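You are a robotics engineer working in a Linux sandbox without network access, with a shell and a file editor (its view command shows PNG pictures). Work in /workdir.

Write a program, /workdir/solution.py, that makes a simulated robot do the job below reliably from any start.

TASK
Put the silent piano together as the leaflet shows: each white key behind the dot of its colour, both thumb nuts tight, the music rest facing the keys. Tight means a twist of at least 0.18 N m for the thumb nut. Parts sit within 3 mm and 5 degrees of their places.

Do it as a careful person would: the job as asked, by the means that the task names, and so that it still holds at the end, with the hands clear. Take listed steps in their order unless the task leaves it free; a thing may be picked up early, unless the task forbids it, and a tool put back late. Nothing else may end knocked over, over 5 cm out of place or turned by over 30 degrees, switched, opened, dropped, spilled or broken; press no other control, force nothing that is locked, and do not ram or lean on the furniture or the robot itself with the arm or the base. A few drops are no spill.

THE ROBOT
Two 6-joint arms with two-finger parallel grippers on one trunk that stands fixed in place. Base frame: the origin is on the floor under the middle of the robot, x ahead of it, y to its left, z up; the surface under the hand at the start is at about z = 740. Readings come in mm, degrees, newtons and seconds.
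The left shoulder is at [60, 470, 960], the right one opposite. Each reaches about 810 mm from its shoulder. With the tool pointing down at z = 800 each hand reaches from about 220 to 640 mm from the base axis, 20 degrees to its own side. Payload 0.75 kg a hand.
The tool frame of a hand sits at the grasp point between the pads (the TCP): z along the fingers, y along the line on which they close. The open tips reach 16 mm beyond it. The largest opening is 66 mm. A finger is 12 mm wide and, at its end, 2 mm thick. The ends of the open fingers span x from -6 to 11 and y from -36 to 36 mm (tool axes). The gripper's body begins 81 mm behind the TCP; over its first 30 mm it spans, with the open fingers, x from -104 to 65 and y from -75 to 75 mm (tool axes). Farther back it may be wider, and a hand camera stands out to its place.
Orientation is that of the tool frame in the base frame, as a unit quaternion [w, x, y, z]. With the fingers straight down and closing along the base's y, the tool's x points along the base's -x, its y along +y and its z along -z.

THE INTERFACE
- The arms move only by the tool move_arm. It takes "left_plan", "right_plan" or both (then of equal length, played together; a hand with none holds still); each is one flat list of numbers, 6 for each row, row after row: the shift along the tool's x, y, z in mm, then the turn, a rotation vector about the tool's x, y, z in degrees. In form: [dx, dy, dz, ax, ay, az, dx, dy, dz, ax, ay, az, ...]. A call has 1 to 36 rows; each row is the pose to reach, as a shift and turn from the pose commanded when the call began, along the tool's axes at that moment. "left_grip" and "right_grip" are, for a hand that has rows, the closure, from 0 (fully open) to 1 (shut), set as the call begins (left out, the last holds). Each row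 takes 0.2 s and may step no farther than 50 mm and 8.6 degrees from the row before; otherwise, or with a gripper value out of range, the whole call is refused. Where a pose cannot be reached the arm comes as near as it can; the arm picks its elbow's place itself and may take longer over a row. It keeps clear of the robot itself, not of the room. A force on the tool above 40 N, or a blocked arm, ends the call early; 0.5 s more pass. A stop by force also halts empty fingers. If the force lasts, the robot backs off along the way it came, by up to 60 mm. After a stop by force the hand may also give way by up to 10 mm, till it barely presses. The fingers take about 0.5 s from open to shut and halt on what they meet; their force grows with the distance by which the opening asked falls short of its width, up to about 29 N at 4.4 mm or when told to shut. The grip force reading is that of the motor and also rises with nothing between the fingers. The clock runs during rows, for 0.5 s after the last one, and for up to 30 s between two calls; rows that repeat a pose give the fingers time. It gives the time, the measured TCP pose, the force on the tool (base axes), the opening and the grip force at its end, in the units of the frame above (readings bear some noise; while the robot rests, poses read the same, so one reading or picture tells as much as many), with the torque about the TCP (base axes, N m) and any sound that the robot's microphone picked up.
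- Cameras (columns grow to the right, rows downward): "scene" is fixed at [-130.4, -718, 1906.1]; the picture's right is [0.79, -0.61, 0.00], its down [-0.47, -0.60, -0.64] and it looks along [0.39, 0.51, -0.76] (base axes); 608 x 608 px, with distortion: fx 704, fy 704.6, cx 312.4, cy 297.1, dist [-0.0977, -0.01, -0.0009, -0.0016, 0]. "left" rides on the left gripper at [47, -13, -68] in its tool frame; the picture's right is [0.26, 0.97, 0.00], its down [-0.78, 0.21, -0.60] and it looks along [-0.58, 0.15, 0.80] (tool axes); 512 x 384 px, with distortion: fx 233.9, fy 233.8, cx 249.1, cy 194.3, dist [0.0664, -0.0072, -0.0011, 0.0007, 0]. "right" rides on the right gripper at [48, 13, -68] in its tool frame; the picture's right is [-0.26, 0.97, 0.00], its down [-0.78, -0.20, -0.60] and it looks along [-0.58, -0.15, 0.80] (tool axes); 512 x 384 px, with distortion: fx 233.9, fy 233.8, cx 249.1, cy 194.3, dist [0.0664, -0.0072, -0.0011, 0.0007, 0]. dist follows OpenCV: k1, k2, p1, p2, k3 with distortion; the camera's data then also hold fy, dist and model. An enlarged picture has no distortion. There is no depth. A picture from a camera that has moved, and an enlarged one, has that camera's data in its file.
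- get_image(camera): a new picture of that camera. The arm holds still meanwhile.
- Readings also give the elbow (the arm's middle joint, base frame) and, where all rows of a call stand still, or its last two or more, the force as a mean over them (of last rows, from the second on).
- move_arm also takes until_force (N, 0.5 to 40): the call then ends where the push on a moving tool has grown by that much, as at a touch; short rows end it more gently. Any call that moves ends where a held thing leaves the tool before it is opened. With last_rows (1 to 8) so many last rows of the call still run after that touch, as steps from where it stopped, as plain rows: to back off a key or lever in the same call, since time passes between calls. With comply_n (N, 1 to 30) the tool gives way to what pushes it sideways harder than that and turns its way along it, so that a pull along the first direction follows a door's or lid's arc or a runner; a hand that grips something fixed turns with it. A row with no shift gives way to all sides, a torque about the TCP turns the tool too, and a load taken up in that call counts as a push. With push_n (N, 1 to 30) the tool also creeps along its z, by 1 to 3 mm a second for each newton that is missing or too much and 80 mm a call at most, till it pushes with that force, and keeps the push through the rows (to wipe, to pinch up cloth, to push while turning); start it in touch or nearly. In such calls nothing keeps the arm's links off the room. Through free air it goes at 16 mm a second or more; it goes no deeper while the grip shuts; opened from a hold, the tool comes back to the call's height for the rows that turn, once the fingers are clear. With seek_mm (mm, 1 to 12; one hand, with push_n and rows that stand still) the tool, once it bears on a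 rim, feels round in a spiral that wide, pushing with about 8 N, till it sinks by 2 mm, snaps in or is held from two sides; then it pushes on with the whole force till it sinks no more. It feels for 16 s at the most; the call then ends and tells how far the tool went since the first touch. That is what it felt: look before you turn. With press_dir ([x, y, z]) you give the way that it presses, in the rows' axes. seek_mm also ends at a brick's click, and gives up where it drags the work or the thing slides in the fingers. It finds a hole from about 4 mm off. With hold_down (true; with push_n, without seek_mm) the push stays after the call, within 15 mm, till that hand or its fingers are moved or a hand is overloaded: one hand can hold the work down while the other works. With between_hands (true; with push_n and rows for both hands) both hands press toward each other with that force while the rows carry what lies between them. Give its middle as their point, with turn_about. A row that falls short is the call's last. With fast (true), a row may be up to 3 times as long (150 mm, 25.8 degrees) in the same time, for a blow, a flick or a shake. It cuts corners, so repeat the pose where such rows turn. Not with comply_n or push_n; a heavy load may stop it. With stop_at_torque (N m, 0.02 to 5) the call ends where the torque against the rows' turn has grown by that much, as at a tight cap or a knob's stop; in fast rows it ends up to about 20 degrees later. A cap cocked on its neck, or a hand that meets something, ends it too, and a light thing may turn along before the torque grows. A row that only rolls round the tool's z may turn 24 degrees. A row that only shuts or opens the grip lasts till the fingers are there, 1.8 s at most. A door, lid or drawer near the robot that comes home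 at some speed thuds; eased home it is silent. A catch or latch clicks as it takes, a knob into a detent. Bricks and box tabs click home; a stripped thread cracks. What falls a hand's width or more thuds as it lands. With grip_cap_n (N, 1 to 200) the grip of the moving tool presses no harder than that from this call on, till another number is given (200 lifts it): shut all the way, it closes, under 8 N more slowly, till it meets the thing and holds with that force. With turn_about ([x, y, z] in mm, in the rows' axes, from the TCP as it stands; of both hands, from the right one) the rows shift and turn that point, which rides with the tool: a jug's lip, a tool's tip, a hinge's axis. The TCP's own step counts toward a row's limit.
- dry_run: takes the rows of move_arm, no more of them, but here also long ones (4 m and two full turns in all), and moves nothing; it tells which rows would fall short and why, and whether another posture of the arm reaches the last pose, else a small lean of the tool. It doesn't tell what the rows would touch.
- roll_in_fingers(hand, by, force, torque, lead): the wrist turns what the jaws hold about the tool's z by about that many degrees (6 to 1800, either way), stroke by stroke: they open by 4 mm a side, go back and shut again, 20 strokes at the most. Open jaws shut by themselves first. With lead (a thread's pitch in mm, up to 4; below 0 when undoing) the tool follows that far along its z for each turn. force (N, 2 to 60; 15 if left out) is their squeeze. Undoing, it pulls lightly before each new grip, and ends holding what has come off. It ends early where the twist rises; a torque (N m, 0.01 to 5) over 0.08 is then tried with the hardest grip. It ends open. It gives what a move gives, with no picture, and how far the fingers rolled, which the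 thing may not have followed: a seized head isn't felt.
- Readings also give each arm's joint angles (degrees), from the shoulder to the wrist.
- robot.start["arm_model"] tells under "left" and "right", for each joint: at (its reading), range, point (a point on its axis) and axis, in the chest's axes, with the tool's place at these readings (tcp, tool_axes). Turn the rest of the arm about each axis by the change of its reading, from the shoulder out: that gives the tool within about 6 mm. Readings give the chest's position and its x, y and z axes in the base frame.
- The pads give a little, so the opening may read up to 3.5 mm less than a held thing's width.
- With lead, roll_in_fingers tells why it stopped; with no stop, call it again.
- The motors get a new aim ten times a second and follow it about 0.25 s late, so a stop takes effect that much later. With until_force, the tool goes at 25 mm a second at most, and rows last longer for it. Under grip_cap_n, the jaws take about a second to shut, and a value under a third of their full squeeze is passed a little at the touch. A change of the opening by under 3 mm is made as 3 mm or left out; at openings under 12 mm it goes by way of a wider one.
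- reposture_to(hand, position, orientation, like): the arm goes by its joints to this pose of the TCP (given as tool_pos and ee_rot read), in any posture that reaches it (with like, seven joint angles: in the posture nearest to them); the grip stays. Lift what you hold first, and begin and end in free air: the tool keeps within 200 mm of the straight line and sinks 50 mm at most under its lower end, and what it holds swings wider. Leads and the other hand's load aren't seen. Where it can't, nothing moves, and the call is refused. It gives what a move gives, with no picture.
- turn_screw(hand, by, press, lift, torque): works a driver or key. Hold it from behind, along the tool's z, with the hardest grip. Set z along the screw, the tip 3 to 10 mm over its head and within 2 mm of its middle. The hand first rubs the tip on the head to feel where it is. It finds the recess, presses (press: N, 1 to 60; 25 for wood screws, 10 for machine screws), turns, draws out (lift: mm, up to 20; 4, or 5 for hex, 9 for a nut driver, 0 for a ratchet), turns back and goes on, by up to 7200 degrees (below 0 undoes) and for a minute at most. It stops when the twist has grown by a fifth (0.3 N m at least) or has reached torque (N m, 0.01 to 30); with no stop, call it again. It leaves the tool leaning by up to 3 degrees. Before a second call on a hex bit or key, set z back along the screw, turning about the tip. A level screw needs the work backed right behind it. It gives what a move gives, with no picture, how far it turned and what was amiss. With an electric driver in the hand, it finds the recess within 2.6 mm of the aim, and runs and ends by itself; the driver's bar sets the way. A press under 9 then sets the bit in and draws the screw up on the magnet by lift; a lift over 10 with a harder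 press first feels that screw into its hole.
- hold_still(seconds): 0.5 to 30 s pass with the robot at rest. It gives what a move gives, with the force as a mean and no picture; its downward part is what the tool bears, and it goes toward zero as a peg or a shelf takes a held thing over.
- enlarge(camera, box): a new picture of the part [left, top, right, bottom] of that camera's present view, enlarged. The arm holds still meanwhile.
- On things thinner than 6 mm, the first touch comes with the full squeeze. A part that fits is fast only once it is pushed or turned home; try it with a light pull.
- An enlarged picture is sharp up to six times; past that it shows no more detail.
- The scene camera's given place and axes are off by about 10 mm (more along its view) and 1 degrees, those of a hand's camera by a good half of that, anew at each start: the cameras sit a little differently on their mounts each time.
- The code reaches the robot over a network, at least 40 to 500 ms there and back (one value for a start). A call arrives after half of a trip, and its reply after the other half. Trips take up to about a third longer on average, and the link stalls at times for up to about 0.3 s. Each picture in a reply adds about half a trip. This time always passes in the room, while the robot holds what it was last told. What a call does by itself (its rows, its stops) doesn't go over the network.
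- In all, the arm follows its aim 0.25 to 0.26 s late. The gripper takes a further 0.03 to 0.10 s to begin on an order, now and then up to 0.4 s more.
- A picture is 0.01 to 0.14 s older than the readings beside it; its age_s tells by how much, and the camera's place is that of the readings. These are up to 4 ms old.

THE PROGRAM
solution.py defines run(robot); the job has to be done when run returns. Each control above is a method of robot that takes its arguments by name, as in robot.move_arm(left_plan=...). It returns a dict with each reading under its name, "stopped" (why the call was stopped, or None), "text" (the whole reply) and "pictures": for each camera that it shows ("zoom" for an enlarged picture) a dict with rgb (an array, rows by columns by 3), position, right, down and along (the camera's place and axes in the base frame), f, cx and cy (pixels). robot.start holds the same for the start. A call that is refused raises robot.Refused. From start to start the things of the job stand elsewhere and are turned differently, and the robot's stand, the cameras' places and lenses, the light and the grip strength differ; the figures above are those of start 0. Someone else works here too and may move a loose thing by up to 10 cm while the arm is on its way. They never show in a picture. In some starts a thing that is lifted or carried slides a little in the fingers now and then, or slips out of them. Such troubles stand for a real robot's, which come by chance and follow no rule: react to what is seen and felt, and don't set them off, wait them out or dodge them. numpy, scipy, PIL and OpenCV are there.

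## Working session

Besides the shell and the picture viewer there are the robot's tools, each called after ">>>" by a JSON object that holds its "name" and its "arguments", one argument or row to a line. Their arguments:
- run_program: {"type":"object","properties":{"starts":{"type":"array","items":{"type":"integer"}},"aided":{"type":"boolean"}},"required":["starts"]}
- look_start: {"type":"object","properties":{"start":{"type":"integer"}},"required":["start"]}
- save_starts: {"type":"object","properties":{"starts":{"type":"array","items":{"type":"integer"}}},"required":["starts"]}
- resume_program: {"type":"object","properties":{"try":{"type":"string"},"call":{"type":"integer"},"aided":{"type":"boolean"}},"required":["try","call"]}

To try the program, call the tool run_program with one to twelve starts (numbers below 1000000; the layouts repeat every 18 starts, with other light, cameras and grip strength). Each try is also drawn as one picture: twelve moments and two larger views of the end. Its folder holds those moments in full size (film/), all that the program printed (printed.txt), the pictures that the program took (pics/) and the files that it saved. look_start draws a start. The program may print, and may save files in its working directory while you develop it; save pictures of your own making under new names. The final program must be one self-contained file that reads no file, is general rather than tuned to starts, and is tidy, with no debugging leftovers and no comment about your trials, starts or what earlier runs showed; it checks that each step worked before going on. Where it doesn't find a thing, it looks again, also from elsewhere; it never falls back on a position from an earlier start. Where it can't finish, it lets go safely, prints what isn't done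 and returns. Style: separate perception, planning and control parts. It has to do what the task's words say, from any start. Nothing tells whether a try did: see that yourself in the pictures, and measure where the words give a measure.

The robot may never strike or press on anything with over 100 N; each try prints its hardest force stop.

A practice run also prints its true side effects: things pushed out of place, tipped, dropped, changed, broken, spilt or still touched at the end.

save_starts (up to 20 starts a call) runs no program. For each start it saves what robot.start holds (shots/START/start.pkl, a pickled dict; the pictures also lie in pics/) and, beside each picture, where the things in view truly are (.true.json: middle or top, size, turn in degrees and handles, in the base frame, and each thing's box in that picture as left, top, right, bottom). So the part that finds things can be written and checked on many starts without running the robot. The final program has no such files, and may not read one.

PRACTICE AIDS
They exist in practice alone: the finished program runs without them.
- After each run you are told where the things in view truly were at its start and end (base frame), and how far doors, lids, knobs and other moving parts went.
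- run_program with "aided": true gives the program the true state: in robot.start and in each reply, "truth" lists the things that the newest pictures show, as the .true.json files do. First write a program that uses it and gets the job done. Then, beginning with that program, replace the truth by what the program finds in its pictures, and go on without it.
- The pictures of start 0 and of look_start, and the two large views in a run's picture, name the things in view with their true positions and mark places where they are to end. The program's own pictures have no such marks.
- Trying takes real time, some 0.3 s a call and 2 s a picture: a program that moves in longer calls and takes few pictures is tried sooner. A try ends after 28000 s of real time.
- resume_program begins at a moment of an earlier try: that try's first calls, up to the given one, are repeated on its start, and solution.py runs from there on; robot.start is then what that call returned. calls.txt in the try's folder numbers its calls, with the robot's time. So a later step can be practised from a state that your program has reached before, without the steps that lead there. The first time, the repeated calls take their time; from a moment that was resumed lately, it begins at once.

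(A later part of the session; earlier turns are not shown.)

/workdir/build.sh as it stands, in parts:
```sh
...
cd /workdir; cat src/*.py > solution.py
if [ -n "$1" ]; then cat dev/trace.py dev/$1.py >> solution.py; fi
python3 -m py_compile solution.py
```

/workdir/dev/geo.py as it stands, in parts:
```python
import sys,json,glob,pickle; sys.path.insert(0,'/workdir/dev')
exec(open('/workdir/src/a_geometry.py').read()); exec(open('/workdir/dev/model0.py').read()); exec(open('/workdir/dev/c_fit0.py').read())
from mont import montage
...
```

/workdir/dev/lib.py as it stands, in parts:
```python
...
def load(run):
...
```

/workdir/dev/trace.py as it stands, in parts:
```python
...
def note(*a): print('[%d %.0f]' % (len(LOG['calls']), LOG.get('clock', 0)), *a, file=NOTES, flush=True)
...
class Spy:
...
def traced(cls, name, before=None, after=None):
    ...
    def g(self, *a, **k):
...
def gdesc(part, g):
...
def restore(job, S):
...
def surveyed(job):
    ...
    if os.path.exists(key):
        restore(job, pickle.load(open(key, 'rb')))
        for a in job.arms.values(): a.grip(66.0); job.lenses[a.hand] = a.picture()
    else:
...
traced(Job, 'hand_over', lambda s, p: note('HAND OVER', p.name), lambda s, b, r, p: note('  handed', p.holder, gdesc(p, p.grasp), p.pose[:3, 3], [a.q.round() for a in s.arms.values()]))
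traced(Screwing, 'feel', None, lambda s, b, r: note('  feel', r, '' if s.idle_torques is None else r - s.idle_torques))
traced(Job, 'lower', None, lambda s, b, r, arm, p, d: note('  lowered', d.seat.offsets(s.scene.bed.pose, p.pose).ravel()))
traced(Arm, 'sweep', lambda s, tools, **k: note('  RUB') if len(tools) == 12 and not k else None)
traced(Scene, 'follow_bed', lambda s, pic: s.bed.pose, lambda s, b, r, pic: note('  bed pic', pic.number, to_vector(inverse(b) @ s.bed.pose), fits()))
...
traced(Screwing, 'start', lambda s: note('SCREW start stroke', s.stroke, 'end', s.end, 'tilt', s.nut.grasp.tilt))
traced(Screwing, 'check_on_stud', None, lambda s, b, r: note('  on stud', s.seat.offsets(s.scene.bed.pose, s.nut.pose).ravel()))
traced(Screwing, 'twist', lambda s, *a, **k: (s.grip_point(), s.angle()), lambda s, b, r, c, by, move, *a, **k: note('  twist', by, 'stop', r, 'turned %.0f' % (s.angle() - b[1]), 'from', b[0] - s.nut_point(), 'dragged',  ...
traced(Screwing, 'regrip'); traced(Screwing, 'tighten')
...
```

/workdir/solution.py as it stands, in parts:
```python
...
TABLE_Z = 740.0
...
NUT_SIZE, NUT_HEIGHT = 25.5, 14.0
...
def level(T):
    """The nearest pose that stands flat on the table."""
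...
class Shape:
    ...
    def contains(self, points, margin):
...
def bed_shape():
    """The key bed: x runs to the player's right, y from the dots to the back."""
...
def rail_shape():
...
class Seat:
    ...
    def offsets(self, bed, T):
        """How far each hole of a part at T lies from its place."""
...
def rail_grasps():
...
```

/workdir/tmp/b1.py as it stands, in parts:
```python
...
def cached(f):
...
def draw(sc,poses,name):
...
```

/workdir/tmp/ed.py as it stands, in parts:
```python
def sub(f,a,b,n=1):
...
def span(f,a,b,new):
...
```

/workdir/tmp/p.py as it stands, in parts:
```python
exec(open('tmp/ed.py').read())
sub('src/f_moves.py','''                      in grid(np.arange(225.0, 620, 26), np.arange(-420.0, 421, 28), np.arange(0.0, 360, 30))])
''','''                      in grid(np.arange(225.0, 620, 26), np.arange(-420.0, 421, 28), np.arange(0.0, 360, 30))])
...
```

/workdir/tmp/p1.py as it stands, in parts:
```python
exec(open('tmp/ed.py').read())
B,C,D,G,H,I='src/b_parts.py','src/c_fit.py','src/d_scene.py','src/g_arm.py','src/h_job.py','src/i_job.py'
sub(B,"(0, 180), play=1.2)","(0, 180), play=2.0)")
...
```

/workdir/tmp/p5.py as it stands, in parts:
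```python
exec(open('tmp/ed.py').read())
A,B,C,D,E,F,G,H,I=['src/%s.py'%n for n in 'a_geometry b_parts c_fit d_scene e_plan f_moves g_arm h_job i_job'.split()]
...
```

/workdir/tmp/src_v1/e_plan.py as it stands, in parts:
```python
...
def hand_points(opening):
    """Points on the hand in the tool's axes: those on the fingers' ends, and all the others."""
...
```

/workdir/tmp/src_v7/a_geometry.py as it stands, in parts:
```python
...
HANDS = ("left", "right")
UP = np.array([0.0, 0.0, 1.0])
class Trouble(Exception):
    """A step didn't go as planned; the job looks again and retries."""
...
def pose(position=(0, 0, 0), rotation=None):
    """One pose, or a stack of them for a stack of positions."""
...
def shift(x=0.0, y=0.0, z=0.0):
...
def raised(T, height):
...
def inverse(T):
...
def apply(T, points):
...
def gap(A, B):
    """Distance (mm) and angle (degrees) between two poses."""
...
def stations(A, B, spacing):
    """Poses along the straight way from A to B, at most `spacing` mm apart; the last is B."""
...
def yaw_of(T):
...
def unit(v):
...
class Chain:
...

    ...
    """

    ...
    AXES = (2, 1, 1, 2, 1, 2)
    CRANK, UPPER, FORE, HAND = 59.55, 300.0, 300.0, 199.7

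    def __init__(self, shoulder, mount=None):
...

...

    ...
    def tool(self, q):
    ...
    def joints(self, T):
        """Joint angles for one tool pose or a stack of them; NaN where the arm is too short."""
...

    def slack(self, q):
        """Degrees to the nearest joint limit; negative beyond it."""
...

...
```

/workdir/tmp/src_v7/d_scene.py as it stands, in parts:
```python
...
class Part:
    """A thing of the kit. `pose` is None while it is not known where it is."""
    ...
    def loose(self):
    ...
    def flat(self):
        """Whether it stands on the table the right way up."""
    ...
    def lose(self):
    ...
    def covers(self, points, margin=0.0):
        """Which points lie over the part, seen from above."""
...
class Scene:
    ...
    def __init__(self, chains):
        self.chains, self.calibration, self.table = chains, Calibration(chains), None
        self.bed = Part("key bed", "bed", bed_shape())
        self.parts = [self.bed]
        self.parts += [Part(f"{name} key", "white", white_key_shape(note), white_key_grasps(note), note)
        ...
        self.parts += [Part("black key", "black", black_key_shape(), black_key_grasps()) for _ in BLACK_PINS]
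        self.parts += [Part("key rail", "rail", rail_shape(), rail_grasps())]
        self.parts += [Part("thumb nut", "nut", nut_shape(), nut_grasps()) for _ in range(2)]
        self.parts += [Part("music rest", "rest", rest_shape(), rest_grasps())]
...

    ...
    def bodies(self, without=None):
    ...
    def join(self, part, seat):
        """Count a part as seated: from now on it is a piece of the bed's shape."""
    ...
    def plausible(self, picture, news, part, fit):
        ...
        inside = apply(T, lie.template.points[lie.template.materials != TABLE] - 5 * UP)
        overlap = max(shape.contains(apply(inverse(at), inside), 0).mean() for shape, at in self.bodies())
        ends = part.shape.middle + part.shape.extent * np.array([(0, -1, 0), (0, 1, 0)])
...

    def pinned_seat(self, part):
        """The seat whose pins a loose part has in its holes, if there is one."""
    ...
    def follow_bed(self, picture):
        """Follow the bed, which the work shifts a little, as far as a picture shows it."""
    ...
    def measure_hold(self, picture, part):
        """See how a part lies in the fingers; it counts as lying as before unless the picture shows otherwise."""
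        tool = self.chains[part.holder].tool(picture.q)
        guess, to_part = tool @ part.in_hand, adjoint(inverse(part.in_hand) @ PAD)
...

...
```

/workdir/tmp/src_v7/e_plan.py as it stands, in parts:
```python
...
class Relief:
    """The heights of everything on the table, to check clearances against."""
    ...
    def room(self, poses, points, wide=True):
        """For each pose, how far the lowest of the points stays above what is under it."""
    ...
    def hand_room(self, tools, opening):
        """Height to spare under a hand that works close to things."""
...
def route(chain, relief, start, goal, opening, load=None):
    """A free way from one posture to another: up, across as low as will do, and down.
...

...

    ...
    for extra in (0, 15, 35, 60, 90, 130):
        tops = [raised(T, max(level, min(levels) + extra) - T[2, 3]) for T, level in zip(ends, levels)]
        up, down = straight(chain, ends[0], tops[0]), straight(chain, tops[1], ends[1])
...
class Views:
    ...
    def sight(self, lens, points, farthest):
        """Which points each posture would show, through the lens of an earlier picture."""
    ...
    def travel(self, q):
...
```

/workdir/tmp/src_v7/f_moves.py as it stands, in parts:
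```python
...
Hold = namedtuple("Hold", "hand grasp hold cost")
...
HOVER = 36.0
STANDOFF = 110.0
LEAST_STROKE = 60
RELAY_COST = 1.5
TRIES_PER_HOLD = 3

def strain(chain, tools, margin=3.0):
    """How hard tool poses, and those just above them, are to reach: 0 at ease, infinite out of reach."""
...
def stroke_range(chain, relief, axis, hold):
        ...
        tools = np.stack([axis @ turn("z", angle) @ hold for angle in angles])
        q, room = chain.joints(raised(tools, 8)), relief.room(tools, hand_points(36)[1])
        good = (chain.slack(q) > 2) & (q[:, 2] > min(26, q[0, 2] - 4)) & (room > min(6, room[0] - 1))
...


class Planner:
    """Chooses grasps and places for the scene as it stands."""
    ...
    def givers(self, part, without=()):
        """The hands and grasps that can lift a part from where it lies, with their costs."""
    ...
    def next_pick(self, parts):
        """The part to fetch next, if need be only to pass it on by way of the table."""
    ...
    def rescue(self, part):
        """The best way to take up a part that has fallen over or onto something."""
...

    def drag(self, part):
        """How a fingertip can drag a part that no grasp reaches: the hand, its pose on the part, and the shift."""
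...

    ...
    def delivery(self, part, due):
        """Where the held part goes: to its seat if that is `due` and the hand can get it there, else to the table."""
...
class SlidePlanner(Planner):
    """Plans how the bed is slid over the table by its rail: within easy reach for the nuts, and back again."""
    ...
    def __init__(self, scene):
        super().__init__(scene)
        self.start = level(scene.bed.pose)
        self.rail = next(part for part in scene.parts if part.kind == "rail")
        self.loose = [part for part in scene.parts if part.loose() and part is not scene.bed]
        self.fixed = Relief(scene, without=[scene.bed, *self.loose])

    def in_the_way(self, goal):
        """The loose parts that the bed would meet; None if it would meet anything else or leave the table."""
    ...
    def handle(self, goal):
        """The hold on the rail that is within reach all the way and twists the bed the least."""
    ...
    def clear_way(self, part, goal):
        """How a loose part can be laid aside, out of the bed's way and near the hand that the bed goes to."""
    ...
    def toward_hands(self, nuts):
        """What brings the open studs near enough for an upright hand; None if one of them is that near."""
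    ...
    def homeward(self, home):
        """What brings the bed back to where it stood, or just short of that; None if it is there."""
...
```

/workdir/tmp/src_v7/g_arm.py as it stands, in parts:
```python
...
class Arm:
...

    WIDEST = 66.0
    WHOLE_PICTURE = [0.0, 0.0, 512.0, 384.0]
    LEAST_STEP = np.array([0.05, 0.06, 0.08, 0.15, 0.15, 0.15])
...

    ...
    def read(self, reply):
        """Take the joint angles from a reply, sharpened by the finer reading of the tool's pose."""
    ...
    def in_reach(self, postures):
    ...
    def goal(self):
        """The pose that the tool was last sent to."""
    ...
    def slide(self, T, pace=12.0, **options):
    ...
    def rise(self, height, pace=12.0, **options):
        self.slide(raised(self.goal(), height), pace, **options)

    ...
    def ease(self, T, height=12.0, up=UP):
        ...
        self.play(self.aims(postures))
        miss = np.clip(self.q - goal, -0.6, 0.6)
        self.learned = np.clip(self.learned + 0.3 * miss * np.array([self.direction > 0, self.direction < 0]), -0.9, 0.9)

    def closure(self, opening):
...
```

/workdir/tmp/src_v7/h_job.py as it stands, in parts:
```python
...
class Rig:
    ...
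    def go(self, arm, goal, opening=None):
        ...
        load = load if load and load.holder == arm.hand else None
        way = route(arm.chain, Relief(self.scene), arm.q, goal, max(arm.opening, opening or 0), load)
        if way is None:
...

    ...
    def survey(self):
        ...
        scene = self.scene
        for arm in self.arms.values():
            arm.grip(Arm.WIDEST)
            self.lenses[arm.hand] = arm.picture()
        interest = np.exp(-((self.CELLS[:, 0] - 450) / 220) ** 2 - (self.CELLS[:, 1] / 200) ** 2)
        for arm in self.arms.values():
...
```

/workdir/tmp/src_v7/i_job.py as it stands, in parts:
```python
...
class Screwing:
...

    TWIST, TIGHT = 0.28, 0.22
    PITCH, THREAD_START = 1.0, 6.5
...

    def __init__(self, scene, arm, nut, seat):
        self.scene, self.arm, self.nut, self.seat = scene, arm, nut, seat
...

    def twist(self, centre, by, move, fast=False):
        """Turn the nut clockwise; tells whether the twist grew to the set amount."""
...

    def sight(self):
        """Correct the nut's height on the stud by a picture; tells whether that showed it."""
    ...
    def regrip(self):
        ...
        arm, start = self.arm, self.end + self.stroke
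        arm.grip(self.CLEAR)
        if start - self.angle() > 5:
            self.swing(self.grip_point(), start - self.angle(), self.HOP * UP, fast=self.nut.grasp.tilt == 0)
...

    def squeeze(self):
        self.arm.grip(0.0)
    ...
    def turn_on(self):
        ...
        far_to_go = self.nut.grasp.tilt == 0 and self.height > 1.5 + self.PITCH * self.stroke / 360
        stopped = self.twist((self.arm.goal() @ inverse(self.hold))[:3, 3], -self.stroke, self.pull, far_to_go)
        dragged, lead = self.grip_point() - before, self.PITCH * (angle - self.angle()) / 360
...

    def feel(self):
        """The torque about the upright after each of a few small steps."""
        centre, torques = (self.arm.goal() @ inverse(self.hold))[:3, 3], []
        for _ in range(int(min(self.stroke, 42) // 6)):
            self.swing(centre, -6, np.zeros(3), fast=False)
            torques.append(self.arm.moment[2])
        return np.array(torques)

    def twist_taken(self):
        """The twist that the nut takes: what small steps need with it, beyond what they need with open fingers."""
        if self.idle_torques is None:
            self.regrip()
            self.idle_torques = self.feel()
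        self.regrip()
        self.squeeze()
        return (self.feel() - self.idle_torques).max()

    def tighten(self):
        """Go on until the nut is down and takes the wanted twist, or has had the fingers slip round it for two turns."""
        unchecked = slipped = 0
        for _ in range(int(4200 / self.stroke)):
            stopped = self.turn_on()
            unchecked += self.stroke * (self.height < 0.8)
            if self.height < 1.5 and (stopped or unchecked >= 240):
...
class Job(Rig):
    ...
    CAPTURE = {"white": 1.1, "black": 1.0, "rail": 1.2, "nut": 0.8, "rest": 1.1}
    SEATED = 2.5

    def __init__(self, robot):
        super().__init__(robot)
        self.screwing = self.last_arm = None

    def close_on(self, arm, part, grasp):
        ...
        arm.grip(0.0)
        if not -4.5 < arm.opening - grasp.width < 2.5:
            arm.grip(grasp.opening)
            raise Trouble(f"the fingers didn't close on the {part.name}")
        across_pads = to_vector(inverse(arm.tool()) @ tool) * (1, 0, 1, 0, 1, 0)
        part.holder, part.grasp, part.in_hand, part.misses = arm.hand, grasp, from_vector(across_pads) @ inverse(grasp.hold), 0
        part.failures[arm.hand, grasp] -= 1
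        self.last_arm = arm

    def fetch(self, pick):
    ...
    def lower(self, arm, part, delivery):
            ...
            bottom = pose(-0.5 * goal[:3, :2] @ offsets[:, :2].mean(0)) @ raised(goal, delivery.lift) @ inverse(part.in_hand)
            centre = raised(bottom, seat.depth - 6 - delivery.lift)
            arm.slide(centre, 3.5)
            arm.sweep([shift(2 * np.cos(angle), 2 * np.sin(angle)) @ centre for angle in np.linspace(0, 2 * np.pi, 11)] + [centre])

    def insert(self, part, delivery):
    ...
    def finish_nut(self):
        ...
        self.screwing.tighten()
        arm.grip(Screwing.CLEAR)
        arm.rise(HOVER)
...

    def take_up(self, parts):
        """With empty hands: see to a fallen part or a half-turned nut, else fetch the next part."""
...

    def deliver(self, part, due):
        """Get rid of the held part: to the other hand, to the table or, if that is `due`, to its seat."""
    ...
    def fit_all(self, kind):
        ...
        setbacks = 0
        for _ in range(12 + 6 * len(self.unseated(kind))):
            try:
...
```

```bash
cd /workdir && python3 - <<'E'
import re,glob,numpy as np
for f in sorted(glob.glob('runs/016_*/notes.txt')):
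    lo=[];hi=[];ctx='';n=0
    for l in open(f):
        if re.search(r'FETCH|INSERT|SCREW',l): ctx=l.split(']')[1].split()[0][:1]+l.split(']')[1].split()[1][:2]
        m=re.search(r'ease \[([^\]]*)\]',l)
        if m:
            v=np.array(m.group(1).split(),float); n+=1
            if v[2]<-4: lo.append(ctx)
            if v[2]>4.5: hi.append(ctx)
    from collections import Counter
    print(f[5:16],n,dict(Counter(lo)),dict(Counter(hi)))
E
grep -n "ease" runs/016_start6/notes.txt | awk -F'[][]' '{split($4,a," "); if (a[3]<-4) print}' | head -5 | cut -c1-200; for f in runs/016_*/printed.txt; do echo $f $(head -c 330 $f | tr '\n' ' '); done
```

```text
016_start0/ 148 {'Fbl': 1, 'Ith': 43} {'Fbl': 3}
016_start10 116 {'Ith': 16} {'Ith': 17}
016_start12 121 {'Ith': 4} {'Ite': 1, 'Ith': 2}
016_start13 152 {'Fpu': 1, 'Ith': 11} {'Ith': 2}
016_start14 108 {} {'Ith': 2}
016_start15 162 {'Ith': 12} {'Ith': 5, 'Fth': 1}
016_start16 107 {'Ith': 7} {'Ith': 6, 'Fmu': 1}
016_start17 112 {'Igr': 1, 'Ith': 12} {'Ith': 3}
016_start3/ 55 {} {}
016_start6/ 137 {} {'Fth': 8}
016_start8/ 122 {'For': 1} {'Fbl': 1}
016_start9/ 114 {} {}
runs/016_start0/printed.txt survey 146; white 449; black 1163; rail 1217; nut FAILED (1 left) the fingers didn't get around the thumb nut 1751; rest 1800; real 7799 cpu 242 pics 238 mem 264
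runs/016_start10/printed.txt survey 122; white 424; black 585; rail 655; nut FAILED (1 left) the fingers didn't get around the thumb nut 1157; rest 1197; real 6334 cpu 171 pics 215 mem 227
runs/016_start12/printed.txt survey 162; white 504; black 670; rail 731; nut 1293; rest 1327; real 7048 cpu 135 pics 199 mem 210
runs/016_start13/printed.txt survey 145; white 565; black 785; rail 834; nut 1382; rest 1532; real 7687 cpu 169 pics 243 mem 224
runs/016_start14/printed.txt survey 135; white 445; black 612; rail 652; nut 1240; rest 1266; real 6906 cpu 129 pics 190 mem 212
runs/016_start15/printed.txt survey 140; white 506; black 724; rail 775; nut 1456; rest 1487; real 7461 cpu 161 pics 245 mem 225
runs/016_start16/printed.txt survey 155; white 725; black FAILED (5 left) the fingers didn't close on the black key 828; rail 941; nut FAILED (1 left) the fingers didn't get around the thumb nut 1388; rest 1424; real 6092 cpu 175 pics 205 mem 243
runs/016_start17/printed.txt survey 158; white 598; black 894; rail 957; solution.py:1393: RuntimeWarning: invalid value encountered in cast cells = np.clip(points[..., :2] - self.ORIGIN + 0.5, 0, np.array(self.SIZE) - 1).astype(int) py", line 1924, in travel self.go(arm, goal, opening) ~~~~~~~^^^^^^^^^^^^^^^^^^^^ File "solution.py", line 1929,
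runs/016_start3/printed.txt survey 137; white 482; black 618; rail 675; nut FAILED (1 left) no hand can get the thumb nut to its place 850; rest 883; real 4231 cpu 106 pics 141 mem 211
runs/016_start6/printed.txt survey 150; white 495; black 658; rail 703; nut 1380; rest 1409; real 7297 cpu 143 pics 219 mem 229
runs/016_start8/printed.txt survey 142; white 547; black 773; rail 840; nut 1413; rest 1438; real 7164 cpu 180 pics 224 mem 248
runs/016_start9/printed.txt survey 198; white 630; black 952; rail 1041; nut 1665; rest 1699; real 7909 cpu 156 pics 206 mem 219
```

```bash
cd /workdir && for s in 0 13; do n=$(grep -n "SCREW" runs/016_start$s/notes.txt | head -1 | cut -d: -f1); awk -v n=$n 'NR>=n-8' runs/016_start$s/notes.txt | grep -E "INSERT|SCREW|ease|twist|TROUBLE" | awk -F'[][]' '{split($4,a," "); if ($0 !~ /ease/ || a[3]<-4 || a[3]>4) print}' | head -14 | cut -c1-190; echo; done
```

```text
[52 165] INSERT teal key [10.07 20.   23.5 ] lift 0.0 q [-51.  54.  60.  23.  56. 114.]
[68 199] INSERT orange key [-58.78  20.    23.5 ] lift 0.0 q [-47.  43.  81.  25.  45. 114.]
[83 224] INSERT yellow key [-30.8  20.   23.5] lift 0.0 q [-45.  50.  64.  11.  59. 126.]
[84 226] TROUBLE in insert the left arm was stopped in row 4 (left hand): the held thing left the tool; the commanded pose is now the measured one
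[95 250] INSERT yellow key [-30.8  20.   23.5] lift 0.0 q [-46.  50.  65.  12.  58. 125.]
[111 280] INSERT blue key [36.93 20.   23.5 ] lift 1.3 q [  57.   60.   50.  -30.   56. -117.]
[128 314] INSERT red key [-86.76  20.    23.5 ] lift 11.1 q [-36.  54.  60. -14.  83. -36.]
[149 352] INSERT pink key [82.25 20.   23.5 ] lift 1.9 q [-64.  61.  51.  42.  61.  94.]
[168 391] INSERT green key [-16.79  20.    23.5 ] lift 9.3 q [  67.   62.   48.  -40.   59. -102.]
[187 427] INSERT purple key [63.79 20.   23.5 ] lift 8.6 q [-57.  60.  44.  12.  70. 116.]
[203 460] TROUBLE in confirm the black key isn't where it was
[214 495] INSERT black key [50.36 20.   23.5 ] lift 7.2 q [  55.   60.   49.  -29.   56. -120.]
[229 522] INSERT black key [23.5 20.  23.5] lift 10.1 q [  59.   65.   44.  -41.   55. -109.]
[244 552] TROUBLE in lower the black key didn't go over its pins

[57 159] INSERT blue key [36.93 20.   23.5 ] lift 0.0 q [  43.   42.   83.  -21.   39. -129.]
[73 182] INSERT green key [-16.79  20.    23.5 ] lift 0.0 q [  44.   53.   58.   -8.   59. -138.]
[89 209] INSERT red key [-86.76  20.    23.5 ] lift 2.0 q [-57.  58.  49.  10.  64. 115.]
[112 241] TROUBLE in insert the red key doesn't sink to its seat
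[128 262] TROUBLE in step the red key doesn't sink to its seat
[144 282] TROUBLE in step the red key doesn't sink to its seat
[152 298] INSERT red key [-86.76  20.    23.5 ] lift 1.9 q [  57.   51.   64.  -22.   51. -117.]
[168 323] INSERT orange key [-58.78  20.    23.5 ] lift 0.0 q [-62.  61.  47.  30.  59. 101.]
[189 353] INSERT yellow key [-30.8  20.   23.5] lift 9.2 q [-70.  63.  46.  40.  62.  89.]
[222 406] INSERT pink key [82.25 20.   23.5 ] lift 0.0 q [ 45.  30. 109. -51.  24. -97.]
[223 408] TROUBLE in insert the right arm was stopped in row 5 (right hand): the held thing left the tool; the commanded pose is now the measured one
[236 443] INSERT pink key [82.25 20.   23.5 ] lift 2.5 q [  43.   31.  104.  -28.   28. -121.]
[250 469]   ease [-2.89 -0.54 -4.23  0.15 -0.09 -0.  ] dq [-0.29  0.19  0.67  0.88 -0.71 -1.11] [-1  1  1  1 -1 -1]
[266 495] INSERT purple key [63.79 20.   23.5 ] lift 7.7 q [ 47.  32. 106. -49.  26. -98.]
```

```bash
cd /workdir && for s in 0 13; do n=$(grep -n "SCREW" runs/016_start$s/notes.txt | head -1 | cut -d: -f1); echo $n; grep -E "INSERT thumb|SCREW|ease|twist|TROUBLE" runs/016_start$s/notes.txt | awk '/INSERT thumb/{on=1} on' | awk -F'[][]' '{split($4,a," "); if ($0 !~ /ease/ || a[3]<-4 || a[3]>4) print}' | grep -v "stop False" | head -12 | cut -c1-190; echo; done
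```

```text
[524 1235] INSERT thumb nut [-109.   43.   57.] lift 0.0 q [ -37.   40.   77.    0.   63. -145.]
[626 1417] TROUBLE in sweep the left arm was stopped in row 5 (left hand): the torque grew by the amount asked; the commanded pose is now the measured one
[650 1460] INSERT thumb nut [109.  43.  57.] lift 0.0 q [ 43.  58.  42.   4.  75. -41.]
[662 1486]   ease [-4.72 -1.62 -4.09 -0.65  0.77  0.13] dq [ 0.18 -0.29  1.31  0.05 -0.02  0.04] [-1  1  1  1 -1 -1]
[663 1488]   ease [-1.57 -2.68 -4.57 -0.66  0.6  -0.31] dq [-0.06  0.2   0.43 -0.09  0.24  0.28] [-1  1  1  1 -1 -1]
[664 1491]   ease [-2.51 -2.03 -5.18 -0.37  0.38  0.01] dq [ 0.03 -0.41  1.78 -0.01 -0.84 -0.04] [-1  1  1  1 -1 -1]
[667 1494] TROUBLE in insert the thumb nut didn't go on its stud
[669 1497] INSERT thumb nut [109.  43.  57.] lift 1.8 q [ 44.  58.  43.   2.  75. -25.]
[674 1507]   ease [-2.22 -2.75 -4.92 -0.54  0.71 -0.06] dq [-0.08  0.12  0.65  0.1   0.11 -0.03] [-1  1  1  1 -1 -1]
[675 1509]   ease [-2.45 -2.91 -5.54 -0.67  0.77 -0.08] dq [-0.06  0.22  0.57  0.04  0.23  0.03] [-1  1  1  1 -1 -1]
[677 1512]   ease [-0.56 -3.51 -4.8  -0.35  0.3  -0.03] dq [-0.2  -0.14  1.18 -0.02 -0.57 -0.19] [-1  1  1  1 -1 -1]
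[678 1514]   ease [-2.82 -4.83 -7.   -0.83  0.85 -0.12] dq [-0.15 -0.03  1.33 -0.01 -0.11 -0.03] [-1  1  1  1 -1 -1]


[457 848] INSERT thumb nut [109.  43.  57.] lift 0.0 q [  31.   40.   76.    1.   62. -155.]
[533 965] TROUBLE in sweep the right arm was stopped in row 10 (right hand): the torque grew by the amount asked; the commanded pose is now the measured one
[566 1007] INSERT thumb nut [-109.   43.   57.] lift 0.0 q [ 45.  58.  43.  14.  60. -41.]
[581 1035]   ease [ -2.13  -1.37 -10.61  -0.42   0.66  -0.04] dq [ 0.    0.51  0.94  0.21 -0.67 -0.17] [ 1  1  1  1 -1 -1]
[609 1084]   ease [-0.92 -1.76 -7.08 -0.46  0.58 -0.04] dq [-0.08  0.6   0.07  0.08  0.08 -0.03] [ 1  1  1  1 -1 -1]
[611 1087]   ease [ 0.27  0.71  4.7   0.25 -0.35  0.03] dq [ 0.05 -0.58  0.31 -0.06 -0.15 -0.02] [ 1  1  1  1 -1 -1]
[619 1100]   ease [-0.18  1.86  5.15  0.24 -0.41  0.06] dq [ 0.17 -0.37 -0.2  -0.16  0.08  0.15] [ 1  1  1  1 -1 -1]
[703 1244]   ease [-0.68 -1.13 -4.61 -0.28  0.34 -0.21] dq [-0.03  0.17  0.49  0.02 -0.26  0.12] [ 1  1  1  1 -1 -1]
[723 1279]   ease [-1.85 -0.6  -6.7  -0.41  0.45  0.06] dq [ 0.07  0.47  0.26  0.03 -0.12 -0.02] [ 1  1  1  1 -1 -1]
[733 1296]   ease [-1.63 -0.84 -4.3  -0.35  0.25  0.05] dq [ 0.07  0.01  0.72 -0.06 -0.31 -0.06] [ 1  1  1  1 -1 -1]
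[743 1312]   ease [-1.8  -1.56 -7.41 -0.61  0.6  -0.19] dq [ 0.03  0.49  0.32 -0.06 -0.02  0.23] [ 1  1  1  1 -1 -1]
[747 1316]   ease [-1.05 -1.83 -5.1  -0.41  0.71 -0.2 ] dq [-0.1   0.45  0.    0.16  0.3   0.18] [ 1  1  1  1 -1 -1]
```

```bash
cd /workdir && cat > tmp/e1.py <<'E'
exec(open('tmp/ed.py').read())
# ---- geometry / routes
sub('src/a_geometry.py','''    def slack(self, q):''','''    def hoisted(self, T, height):
        """The tool pose that much higher, drawn in toward the shoulder where the arm would be too short."""
        wrist = apply(T, (0, 0, -self.HAND)) - self.shoulder
        widest = np.sqrt(max(max(wrist @ wrist, self.FULL_SPAN ** 2) - (wrist[2] + height) ** 2, 0))
        return pose(height * UP - max(np.hypot(*wrist[:2]) - widest, 0) * unit(wrist * (1, 1, 0))) @ T

    def slack(self, q):''')
sub('src/a_geometry.py','''    CRANK, UPPER, FORE, HAND = 59.55, 300.0, 300.0, 199.7
''','''    CRANK, UPPER, FORE, HAND, FULL_SPAN = 59.55, 300.0, 300.0, 199.7, 594.0
''')
sub('src/e_plan.py','tops = [raised(T, max(level, min(levels) + extra) - T[2, 3])','tops = [chain.hoisted(T, max(level, min(levels) + extra) - T[2, 3])')
sub('src/g_arm.py','self.slide(raised(self.goal(), height), pace, **options)','self.slide(self.chain.hoisted(self.goal(), height), pace, **options)')
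sub('src/g_arm.py','''        miss = np.clip(self.q - goal, -0.6, 0.6)
        self.learned = np.clip(self.learned + 0.3 * miss * np.array([self.direction > 0, self.direction < 0]), -0.9, 0.9)
''','''        if (self.tool() - T)[:3, 3] @ up < self.BLOCKED:
            miss = np.clip(self.q - goal, -0.6, 0.6) * np.array([self.direction > 0, self.direction < 0])
            self.learned = np.clip(self.learned + 0.3 * miss, -0.9, 0.9)

    def rub(self, radius=2.0):
        """Take the tool once round a small level circle."""
        centre = self.goal()
        self.sweep([shift(radius * np.cos(a), radius * np.sin(a)) @ centre for a in np.linspace(0, 2 * np.pi, 11)] + [centre])
''')
sub('src/g_arm.py','''    WIDEST = 66.0
''','''    WIDEST, BLOCKED = 66.0, 4.5
''')
sub('src/h_job.py','way = route(arm.chain, Relief(self.scene), arm.q, goal,','way = route(arm.chain, Relief(self.scene), arm.q, arm.in_reach(goal),')
sub('src/i_job.py','''            centre = raised(bottom, seat.depth - 6 - delivery.lift)
            arm.slide(centre, 3.5)
            arm.sweep([shift(2 * np.cos(angle), 2 * np.sin(angle)) @ centre for angle in np.linspace(0, 2 * np.pi, 11)] + [centre])
''','''            arm.slide(raised(bottom, seat.depth - 6 - delivery.lift), 3.5)
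            arm.rub()
''')
sub('src/d_scene.py','tool = self.chains[part.holder].tool(picture.q)','tool = self.chains[picture.hand].tool(picture.q)')
sub('src/d_scene.py','''overlap = max(shape.contains(apply(inverse(at), inside), 0).mean() for shape, at in self.bodies())''',
 '''overlap = max((shape.contains(apply(inverse(at), inside), 0).mean() for shape, at in self.bodies()), default=0)''')
sub('src/d_scene.py','''        self.parts += [Part("key rail", "rail", rail_shape(), rail_grasps())]
''','''        self.parts += [self.rail]
''')
sub('src/d_scene.py','''        self.bed = Part("key bed", "bed", bed_shape())
''','''        self.bed, self.rail = Part("key bed", "bed", bed_shape()), Part("key rail", "rail", rail_shape(), rail_grasps())
''')
sub('src/f_moves.py','''        self.start = level(scene.bed.pose)
        self.rail = next(part for part in scene.parts if part.kind == "rail")
''','''        self.start, self.rail = level(scene.bed.pose), scene.rail
''')
sub('src/f_moves.py','hand_points(36)[1])','hand_points(round(NUT_CLEAR))[1])')
sub('src/f_moves.py','''LEAST_STROKE = 60
''','''LEAST_STROKE = 60
NUT_CLEAR = NUT_SIZE + 20
''')
sub('src/f_moves.py','''    def drag(self, part):''','''    def inspection(self, part):
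        """The hand and the grasp that come most easily over a part that is on its pins."""
        ways = [Hold(hand, grasp, grasp.hold, strain(self.chains[hand], grasp.tool(part.pose)) + grasp.cost)
                for hand, grasp in product(HANDS, part.grasps) if grasp.exact and self.relief.hand_room(grasp.tool(part.pose, 14), 0) > 0]
        return min(ways, key=lambda way: way.cost, default=Hold(None, None, None, np.inf))

    def drag(self, part):''')

# ---- screwing
span('src/i_job.py','''    TWIST, TIGHT = 0.28, 0.22''','''    def __init__(self, scene, arm, nut, seat):''','''    TWIST, TIGHT, PLENTY = 0.28, 0.25, 0.33
    PITCH, THREAD_START, ON_TOP = 1.0, 6.5, 8.1
    HOP = 7.0

''')
span('src/i_job.py','''    def twist(self, centre''','''    def sight(self):''','''    def centre(self):
        return (self.arm.goal() @ inverse(self.hold))[:3, 3]

    def twist(self, centre, by, move=np.zeros(3), fast=False):
        """Turn the nut clockwise; tells whether its twist stopped the hand."""
        try:
            self.swing(centre, by, move + UP * self.PITCH * by / 360, fast, stop_at_torque=self.TWIST)
        except Stopped:
            return True
        return False

    def height_held(self):
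        """How high the nut in the fingers is seen to be above its seat."""
        picture = self.arm.picture()
        self.scene.measure_hold(picture, self.nut)
        self.scene.follow_bed(picture)
        return self.seat.offsets(self.scene.bed.pose, self.nut.pose)[0, 2]

    def comes_off(self):
        """Try with a light pull whether the nut is still free of the thread; if it isn't, the hand goes back down."""
        down = self.arm.goal()
        self.arm.rise(14.0, 3.0)
        if self.height_held() > self.ON_TOP + 3.4:
            return True
        self.arm.slide(down, 3.0)
        return False

    def start(self):
        """Set the held nut, which hovers over the stud, on the thread and give it a first stroke."""
        arm, nut = self.arm, self.nut
        height = self.seat.offsets(self.scene.bed.pose, arm.tool() @ nut.in_hand)[0, 2]
        nut.holder, nut.stud = None, self.seat
        arm.slide(raised(arm.goal(), self.THREAD_START - 2.5 - height), 2.0)
        if self.height_held() > self.ON_TOP:
            arm.rub()
            if self.height_held() > self.ON_TOP and self.comes_off():
                nut.holder, nut.stud = arm.hand, None
                raise Trouble("the thumb nut didn't go on its stud")
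        self.twist((arm.goal() @ nut.in_hand)[:3, 3], self.end)

''')
span('src/i_job.py','''        arm.grip(self.CLEAR)
        if start - self.angle() > 5:''','''    def squeeze(self):''','''        arm.grip(NUT_CLEAR)
        if start - self.angle() > 5:
            self.swing(self.grip_point(), start - self.angle(), self.HOP * UP, fast=self.nut.grasp.tilt == 0)
        for height, allowed in ((self.HOP, 2.0), (20.0, 2.5), (20.0, 3.5)):
            point = self.nut_point()
            arm.ease(self.tool_at(point + self.correction, start), height)
            miss = self.grip_point() - point
            self.correction = np.clip(self.correction - 0.5 * miss, -4, 4) if miss[2] < arm.BLOCKED else self.correction / 2
            self.sight()
            if np.abs(self.grip_point() - self.nut_point()).max() < allowed:
                return
        raise Trouble("the fingers didn't get around the thumb nut")

''')
sub('src/i_job.py','self.twist((self.arm.goal() @ inverse(self.hold))[:3, 3], -self.stroke, self.pull, far_to_go)','self.twist(self.centre(), -self.stroke, self.pull, far_to_go)')
span('src/i_job.py','''    def feel(self):''','''    def tighten(self):''','''    def feel(self):
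        """Yields the torque about the upright after each of a few small steps."""
        centre = self.centre()
        for _ in range(int(min(self.stroke, 42) // 6)):
            with suppress(Stopped):
                self.swing(centre, -6, np.zeros(3), fast=False)
            yield self.arm.moment[2]

    def twist_taken(self):
        """The twist that the nut takes: what small steps need with it, beyond what they need with open fingers."""
        if self.idle_torques is None:
            self.regrip()
            self.idle_torques = list(self.feel())
        self.regrip()
        self.squeeze()
        most = 0.0
        for torque, idle in zip(self.feel(), self.idle_torques):
            most = max(most, torque - idle)
            if most > self.PLENTY:
                break
        return most

''')
sub('src/i_job.py','Screwing.CLEAR','NUT_CLEAR',0)

# ---- job
sub('src/i_job.py','''        self.screwing = self.last_arm = None
''','''        self.screwing = self.home = None
        self.bed_moves = Counter()

    def survey(self):
        super().survey()
        self.home = level(self.scene.bed.pose)
''')
sub('src/i_job.py','''        if not -4.5 < arm.opening - grasp.width < 2.5:
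            arm.grip(grasp.opening)
''','''        if not -4.5 < arm.opening - grasp.width < 2.5:
            if arm.opening < 1.0 and part.loose():
                part.lose()
            arm.grip(grasp.opening)
''')
sub('src/i_job.py','''        part.failures[arm.hand, grasp] -= 1
        self.last_arm = arm
''','''        part.failures[arm.hand, grasp] -= 1
''')
span('src/i_job.py','''    def take_up(self, parts):''','''    def deliver(self, part, due):''','''    def slide_bed(self, slide):
        """Take hold of the seated rail and slide the bed over the table with it."""
        scene, arm, grasp = self.scene, self.arms[slide.hand], slide.grasp
        bed, rail = scene.bed, scene.rail
        rail.failures[arm.hand, grasp] += 1
        self.travel(arm, arm.chain.joints(grasp.tool(bed.pose @ rail.seat.pose, HOVER)), grasp.opening)
        scene.follow_bed(arm.picture())
        rail.pose = bed.pose @ rail.seat.pose
        self.close_on(arm, rail, grasp)
        rail.holder, start = None, level(bed.pose)
        hold = inverse(start) @ arm.goal()
        try:
            for station in stations(start, slide.goal, 90):
                in_hand = inverse(arm.tool()) @ bed.pose
                with suppress(Stopped):
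                    arm.slide(station @ hold, 8.0)
                bed.pose = level(arm.tool() @ in_hand)
                scene.follow_bed(arm.picture())
                distance, angle = gap(bed.pose, station)
                if distance > 25 or angle > 12:
                    rail.failures[arm.hand, grasp] += 1
                    raise Trouble("the key bed doesn't slide along")
        finally:
            arm.grip(grasp.opening)
            arm.rise(HOVER)
        scene.follow_bed(arm.picture())

    def bed_move(self, parts):
        """What is to be done first about the bed's place: it comes near for the nuts, and goes back before the rest."""
        kind = parts[0].kind
        if kind not in ("nut", "rest") or self.bed_moves[kind] >= self.MOST_BED_MOVES:
            return None
        planner = SlidePlanner(self.scene)
        plan = planner.toward_hands(parts) if kind == "nut" else planner.homeward(self.home)
        self.bed_moves[kind] += plan is not None
        return plan

    def check_on_pins(self, part, seat, way):
        """Look from close by at a part that has dropped onto its pins, and see it home."""
        arm, part.grasp = self.arms[way.hand], way.grasp
        part.misses += 2
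        self.travel(arm, arm.chain.joints(way.grasp.tool(part.pose, HOVER)), way.grasp.release)
        self.settle(arm, part, seat)

    def take_up(self, parts):
        """With empty hands: see to a fallen part or a half-turned nut, else fetch the next part."""
        scene, planner = self.scene, Planner(self.scene)
        strays = [part for part in scene.parts if part.loose() and not part.flat()]
        for stray in strays:
            seat = stray in parts and stray.kind != "nut" and stray.misses <= TRIES_PER_HOLD and scene.pinned_seat(stray)
            if seat and (way := planner.inspection(stray)).cost < np.inf:
                return self.check_on_pins(stray, seat, way)
            pick = planner.rescue(stray)
            if pick.hand:
                return self.fetch(pick)
        ready = [part for part in parts if part.loose() and part.flat()]
        on_bed = [stray for stray in strays if scene.bed.covers(apply(stray.pose, stray.shape.points)).any()]
        if any(part.stud for part in parts):
            return self.resume_nut()
        if on_bed or not ready:
            return self.drag((on_bed or [stray for stray in strays if stray in parts])[0])
        plan = self.bed_move(ready) or planner.next_pick(ready)
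        if isinstance(plan, Slide):
            return self.slide_bed(plan)
        self.fetch(plan)
        if plan.spot is not None:
            self.set_down(plan.part, plan.spot)

''')
sub('src/i_job.py','''    SEATED = 2.5
''','''    SEATED = 2.5
    MOST_BED_MOVES = 7
''')
sub('src/i_job.py','''        for arm in self.arms.values():
            if arm.tool()[2, 3] < TABLE_Z + 170:
                arm.rise(30.0)
''','''        relief = Relief(scene)
        for arm in self.arms.values():
            if relief.room(arm.tool(), hand_points(round(arm.opening))[0]) < HOVER:
                arm.rise(30.0)
''')
sub('src/i_job.py','for _ in range(12 + 6 * len(self.unseated(kind))):','for _ in range(20 + 6 * len(self.unseated(kind))):')

# ---- traces
sub('dev/trace.py',"traced(Screwing, 'feel', None, lambda s, b, r: note('  feel', r, '' if s.idle_torques is None else r - s.idle_torques))",
"""_feel = Screwing.feel
def feel(self):
    for k, t in enumerate(_feel(self)):
        note('  feel', t, '' if self.idle_torques is None else round(t - self.idle_torques[k], 2)); yield t
Screwing.feel = feel
traced(Screwing, 'twist_taken', None, lambda s, b, r: note('  twist taken', r))
traced(Screwing, 'comes_off', None, lambda s, b, r: note('  comes_off', r))
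traced(Job, 'slide_bed', lambda s, sl: note('SLIDE', sl.hand, gdesc(s.scene.rail, sl.grasp), s.scene.bed.pose[:2, 3], round(yaw_of(s.scene.bed.pose), 1), '->', sl.goal[:2, 3], round(yaw_of(sl.goal), 1)), lambda s, b, r, sl: note('  slid', s.scene.bed.pose[:2, 3], round(yaw_of(s.scene.bed.pose), 1)))
traced(Job, 'check_on_pins', lambda s, p, seat, way: note('CHECK ON PINS', p.name, way.hand))""")
sub('dev/trace.py',"traced(Arm, 'sweep', lambda s, tools, **k: note('  RUB') if len(tools) == 12 and not k else None)","traced(Arm, 'rub', lambda s: note('  RUB'))")
sub('dev/trace.py',"traced(Screwing, 'check_on_stud', None,","traced(Screwing, 'height_held', None,")
sub('dev/trace.py',"lambda s, b, r, c, by, move, *a, **k: note('  twist'","lambda s, b, r, c, by, move=0, *a, **k: note('  twist'")
sub('dev/trace.py',"        restore(job, pickle.load(open(key, 'rb')))\n","        restore(job, pickle.load(open(key, 'rb'))); job.home = level(job.scene.bed.pose)\n")
E
python3 tmp/e1.py && ./build.sh e9 && python3 -m pyflakes solution.py 2>/dev/null | head; cat dev/lib.py; (time python3 tmp/b1.py 0 1) 2>&1 | tail -5
```

```text
import os; os.environ["OMP_NUM_THREADS"]=os.environ["OPENBLAS_NUM_THREADS"]="1"
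import sys,json,glob,pickle,time; sys.path.insert(0,'/workdir/dev')
for f in sorted(glob.glob('/workdir/src/*.py')): exec(compile(open(f).read(),f,'exec'))
from mont import montage
np.set_printoptions(precision=2,suppress=True,linewidth=200)
def camT(p): return pose(p['position'],orthonormal(np.array([p['right'],p['down'],p['along']]).T))
def read(r,h):
    q=r[h+'_ee_rot']; return pose(r[h+'_tool_pos'],Rotation.from_quat([q[1],q[2],q[3],q[0]]).as_matrix())
def overlay(pic,bodies,sc=1,reach=1.5):
    im=cv2.resize(np.clip(pic.rgb,0,255).astype(np.uint8)[...,::-1],None,fx=sc,fy=sc,interpolation=cv2.INTER_CUBIC)
    for k,(shape,T) in enumerate(bodies):
        e=Edges(pic,shape,T,bodies[:k]+bodies[k+1:])
        if not len(e.ids): continue
        e.search(T,reach*max(1,pic.f/400)); uv=pic.pixels_of(apply(T,e.points)); m=np.full(len(uv),9.); m[e.found]=np.abs(e.misses(T)[0])/e.slack[e.found]
        for q,mm,f in zip(uv,m,e.found): cv2.circle(im,tuple(np.round((q+.5)*sc-.5).astype(int).tolist()),1,(0,255,0) if mm<.7 else (0,255,255) if f else (0,0,255),-1)
    return im
class Pics:
    def __init__(s,run):
        os.makedirs(run+'/p',exist_ok=True)
        for f in glob.glob(run+'/p_*.pkl'): os.rename(f,f.replace('/p_','/p/'))
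        s.run=run; s.ids=sorted(int(os.path.basename(f)[:-4]) for f in glob.glob(run+'/p/*.pkl')); s.n=len(s.ids)
    def __len__(s): return s.n
    def __getitem__(s,n): return pickle.load(open('%s/p/%d.pkl'%(s.run,n),'rb'))
def load(run):
    L=pickle.load(open(run+'/log.pkl','rb')); ch={}
    if not isinstance(L['pics'],list): L['pics']=Pics(run)
    for h,(s,m,e) in L['state']['chains'].items(): ch[h]=Chain(s,m); ch[h].errors=e.copy()
    def pic(n,margin=4):
        d=L['pics'][n]; p=Picture(d,d['hand'],d['q'],d['opening'],d['gain']); p.place(ch[d['hand']],margin); p.number=n; return p
    return L,ch,pic
def tri(obs):
    A=np.zeros((3,3)); b=np.zeros(3); R=[]
    for p,uv in obs:
        d=unit(p.rays(np.array(uv,float))); M=np.eye(3)-np.outer(d,d); A+=M; b+=M@p.pose[:3,3]; R.append((M,p.pose[:3,3]))
    X=np.linalg.solve(A,b); return X,max(np.linalg.norm(M@(X-o)) for M,o in R)
def ortho(p,T,z,xr,yr,res=0.2):
    xs,ys=np.arange(*xr,res),np.arange(*yr,res)[::-1]; P=np.stack([*np.meshgrid(xs,ys),np.full((len(ys),len(xs)),z)],-1)
    uv=p.pixels_of(apply(T,P)).astype(np.float32); return cv2.remap(np.clip(p.rgb,0,255).astype(np.uint8)[...,::-1],uv[...,0],uv[...,1],cv2.INTER_CUBIC)
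def wire(p,bodies,sc=1,im=None):
    im=cv2.resize(np.clip(p.rgb,0,255).astype(np.uint8)[...,::-1],None,fx=sc,fy=sc,interpolation=cv2.INTER_CUBIC) if im is None else im
    for shape,T in bodies:
        for q in p.pixels_of(apply(T,shape.points)):
            if np.abs(q).max()<3000: cv2.circle(im,tuple(np.round((q+.5)*sc-.5).astype(int).tolist()),0,(0,255,0),-1)
    return im
_SC=[]; _BED={}
def scene_at(L,ch,n,fresh=False):
    if not _SC or fresh: _SC[:]=[Scene(ch)]
    sc=_SC[0]; sc.chains=ch; rows=L['pics'][n]['parts'] if n is not None else L['state']['parts']
    for p,(nm,T,holder,in_hand,seat,grasp,*last) in zip(sc.parts,rows):
        p.pose,p.last_pose,p.holder,p.in_hand,p.grasp=T,last[0] if last else T,holder,in_hand,None if grasp is None or grasp>=len(p.grasps) else p.grasps[grasp]
        p.seat=None if seat is None else sc.seats[seat]
    key=tuple(r[4] for r in rows)
    if key not in _BED: sc.join(sc.bed,None); _BED[key]=(sc.bed.shape,sc.bed.template)
    sc.bed.shape,sc.bed.template=_BED[key]
    if L['state']['table'] is not None: t=sc.table=TableMap.__new__(TableMap); t.inland,t.heights=L['state']['table']
    return sc
0 [364 -45] -86 2s nut r t0 e86 | relay [ 251 -451]->[ 381 -420] | nut r t-20 e44 | rest r t15 e69

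real	0m6.570s
user	0m5.864s
sys	0m0.316s
```

```bash
cd /workdir && cat > tmp/b2.py <<'E'
import sys; sys.argv=['x']
__name__='lib'
exec(open('/workdir/tmp/b1.py').read())
f=sorted(glob.glob('cache/*.pkl'))[0]; sc=cached(f)
print([(p.name,p.pose[:2,3].round(),round(yaw_of(p.pose))) for p in sc.parts if p.loose()])
nuts=[p for p in sc.parts if p.kind=='nut']
pk=Planner(sc).next_pick(nuts); P=pk.part; g=pk.grasp; P.holder,P.grasp,P.in_hand=pk.hand,g,inverse(g.hold); d=Planner(sc).delivery(P,True); P.holder=None; sc.join(P,d.seat)
nuts=[p for p in nuts if p.seat is None]
pk=Planner(sc).next_pick(nuts); print(pk.part.name,pk.spot[:2,3],yaw_of(pk.spot)); pk.part.pose=pk.spot; pk.part.relays+=1
sp=SlidePlanner(sc)
print([(w.hand,w.grasp.tilt,round(w.cost,1)) for w in sp.givers(nuts[0])][:30])
_b=SlidePlanner.best
def best(s,goals,costs,worst):
    c=costs+np.linalg.norm(goals[:,:3,3]-s.start[:3,3],axis=1)/120; print('worst',worst,len(goals))
    for i in np.argsort(c)[:12]:
        b=s.in_the_way(goals[i]); h=s.handle(goals[i]); print((goals[i]-s.start)[:2,3].round(),costs[i].round(2),c[i].round(2),[p.name for p in b],h.hand,round(h.cost,2), s.clear_way(b[0],goals[i]).hand if b else '')
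    return _b(s,goals,costs,worst)
SlidePlanner.best=best
print(sp.toward_hands(nuts))
cv2.imwrite('tmp/v.png',cv2.resize(draw(sc,[sc.bed.pose],'0'),None,fx=2,fy=2))
E
python3 tmp/b2.py
```

```text
[('key bed', array([364., -45.]), -86), ('thumb nut', array([ 269., -234.]), 22), ('thumb nut', array([ 225., -325.]), 0), ('music rest', array([ 251., -451.]), -76)]
music rest [ 381. -420.] 90.0
[('right', 0, np.float64(0.5)), ('right', -8, np.float64(0.7)), ('right', -14, np.float64(1.0)), ('right', -20, np.float64(1.6)), ('right', -26, np.float64(2.1)), ('right', -32, np.float64(2.7)), ('right', -20, np.float64(1.3)), ('right', -26, np.float64(1.6)), ('right', -32, np.float64(2.0)), ('right', -37, np.float64(2.4))]
worst 3.0 0
None
```

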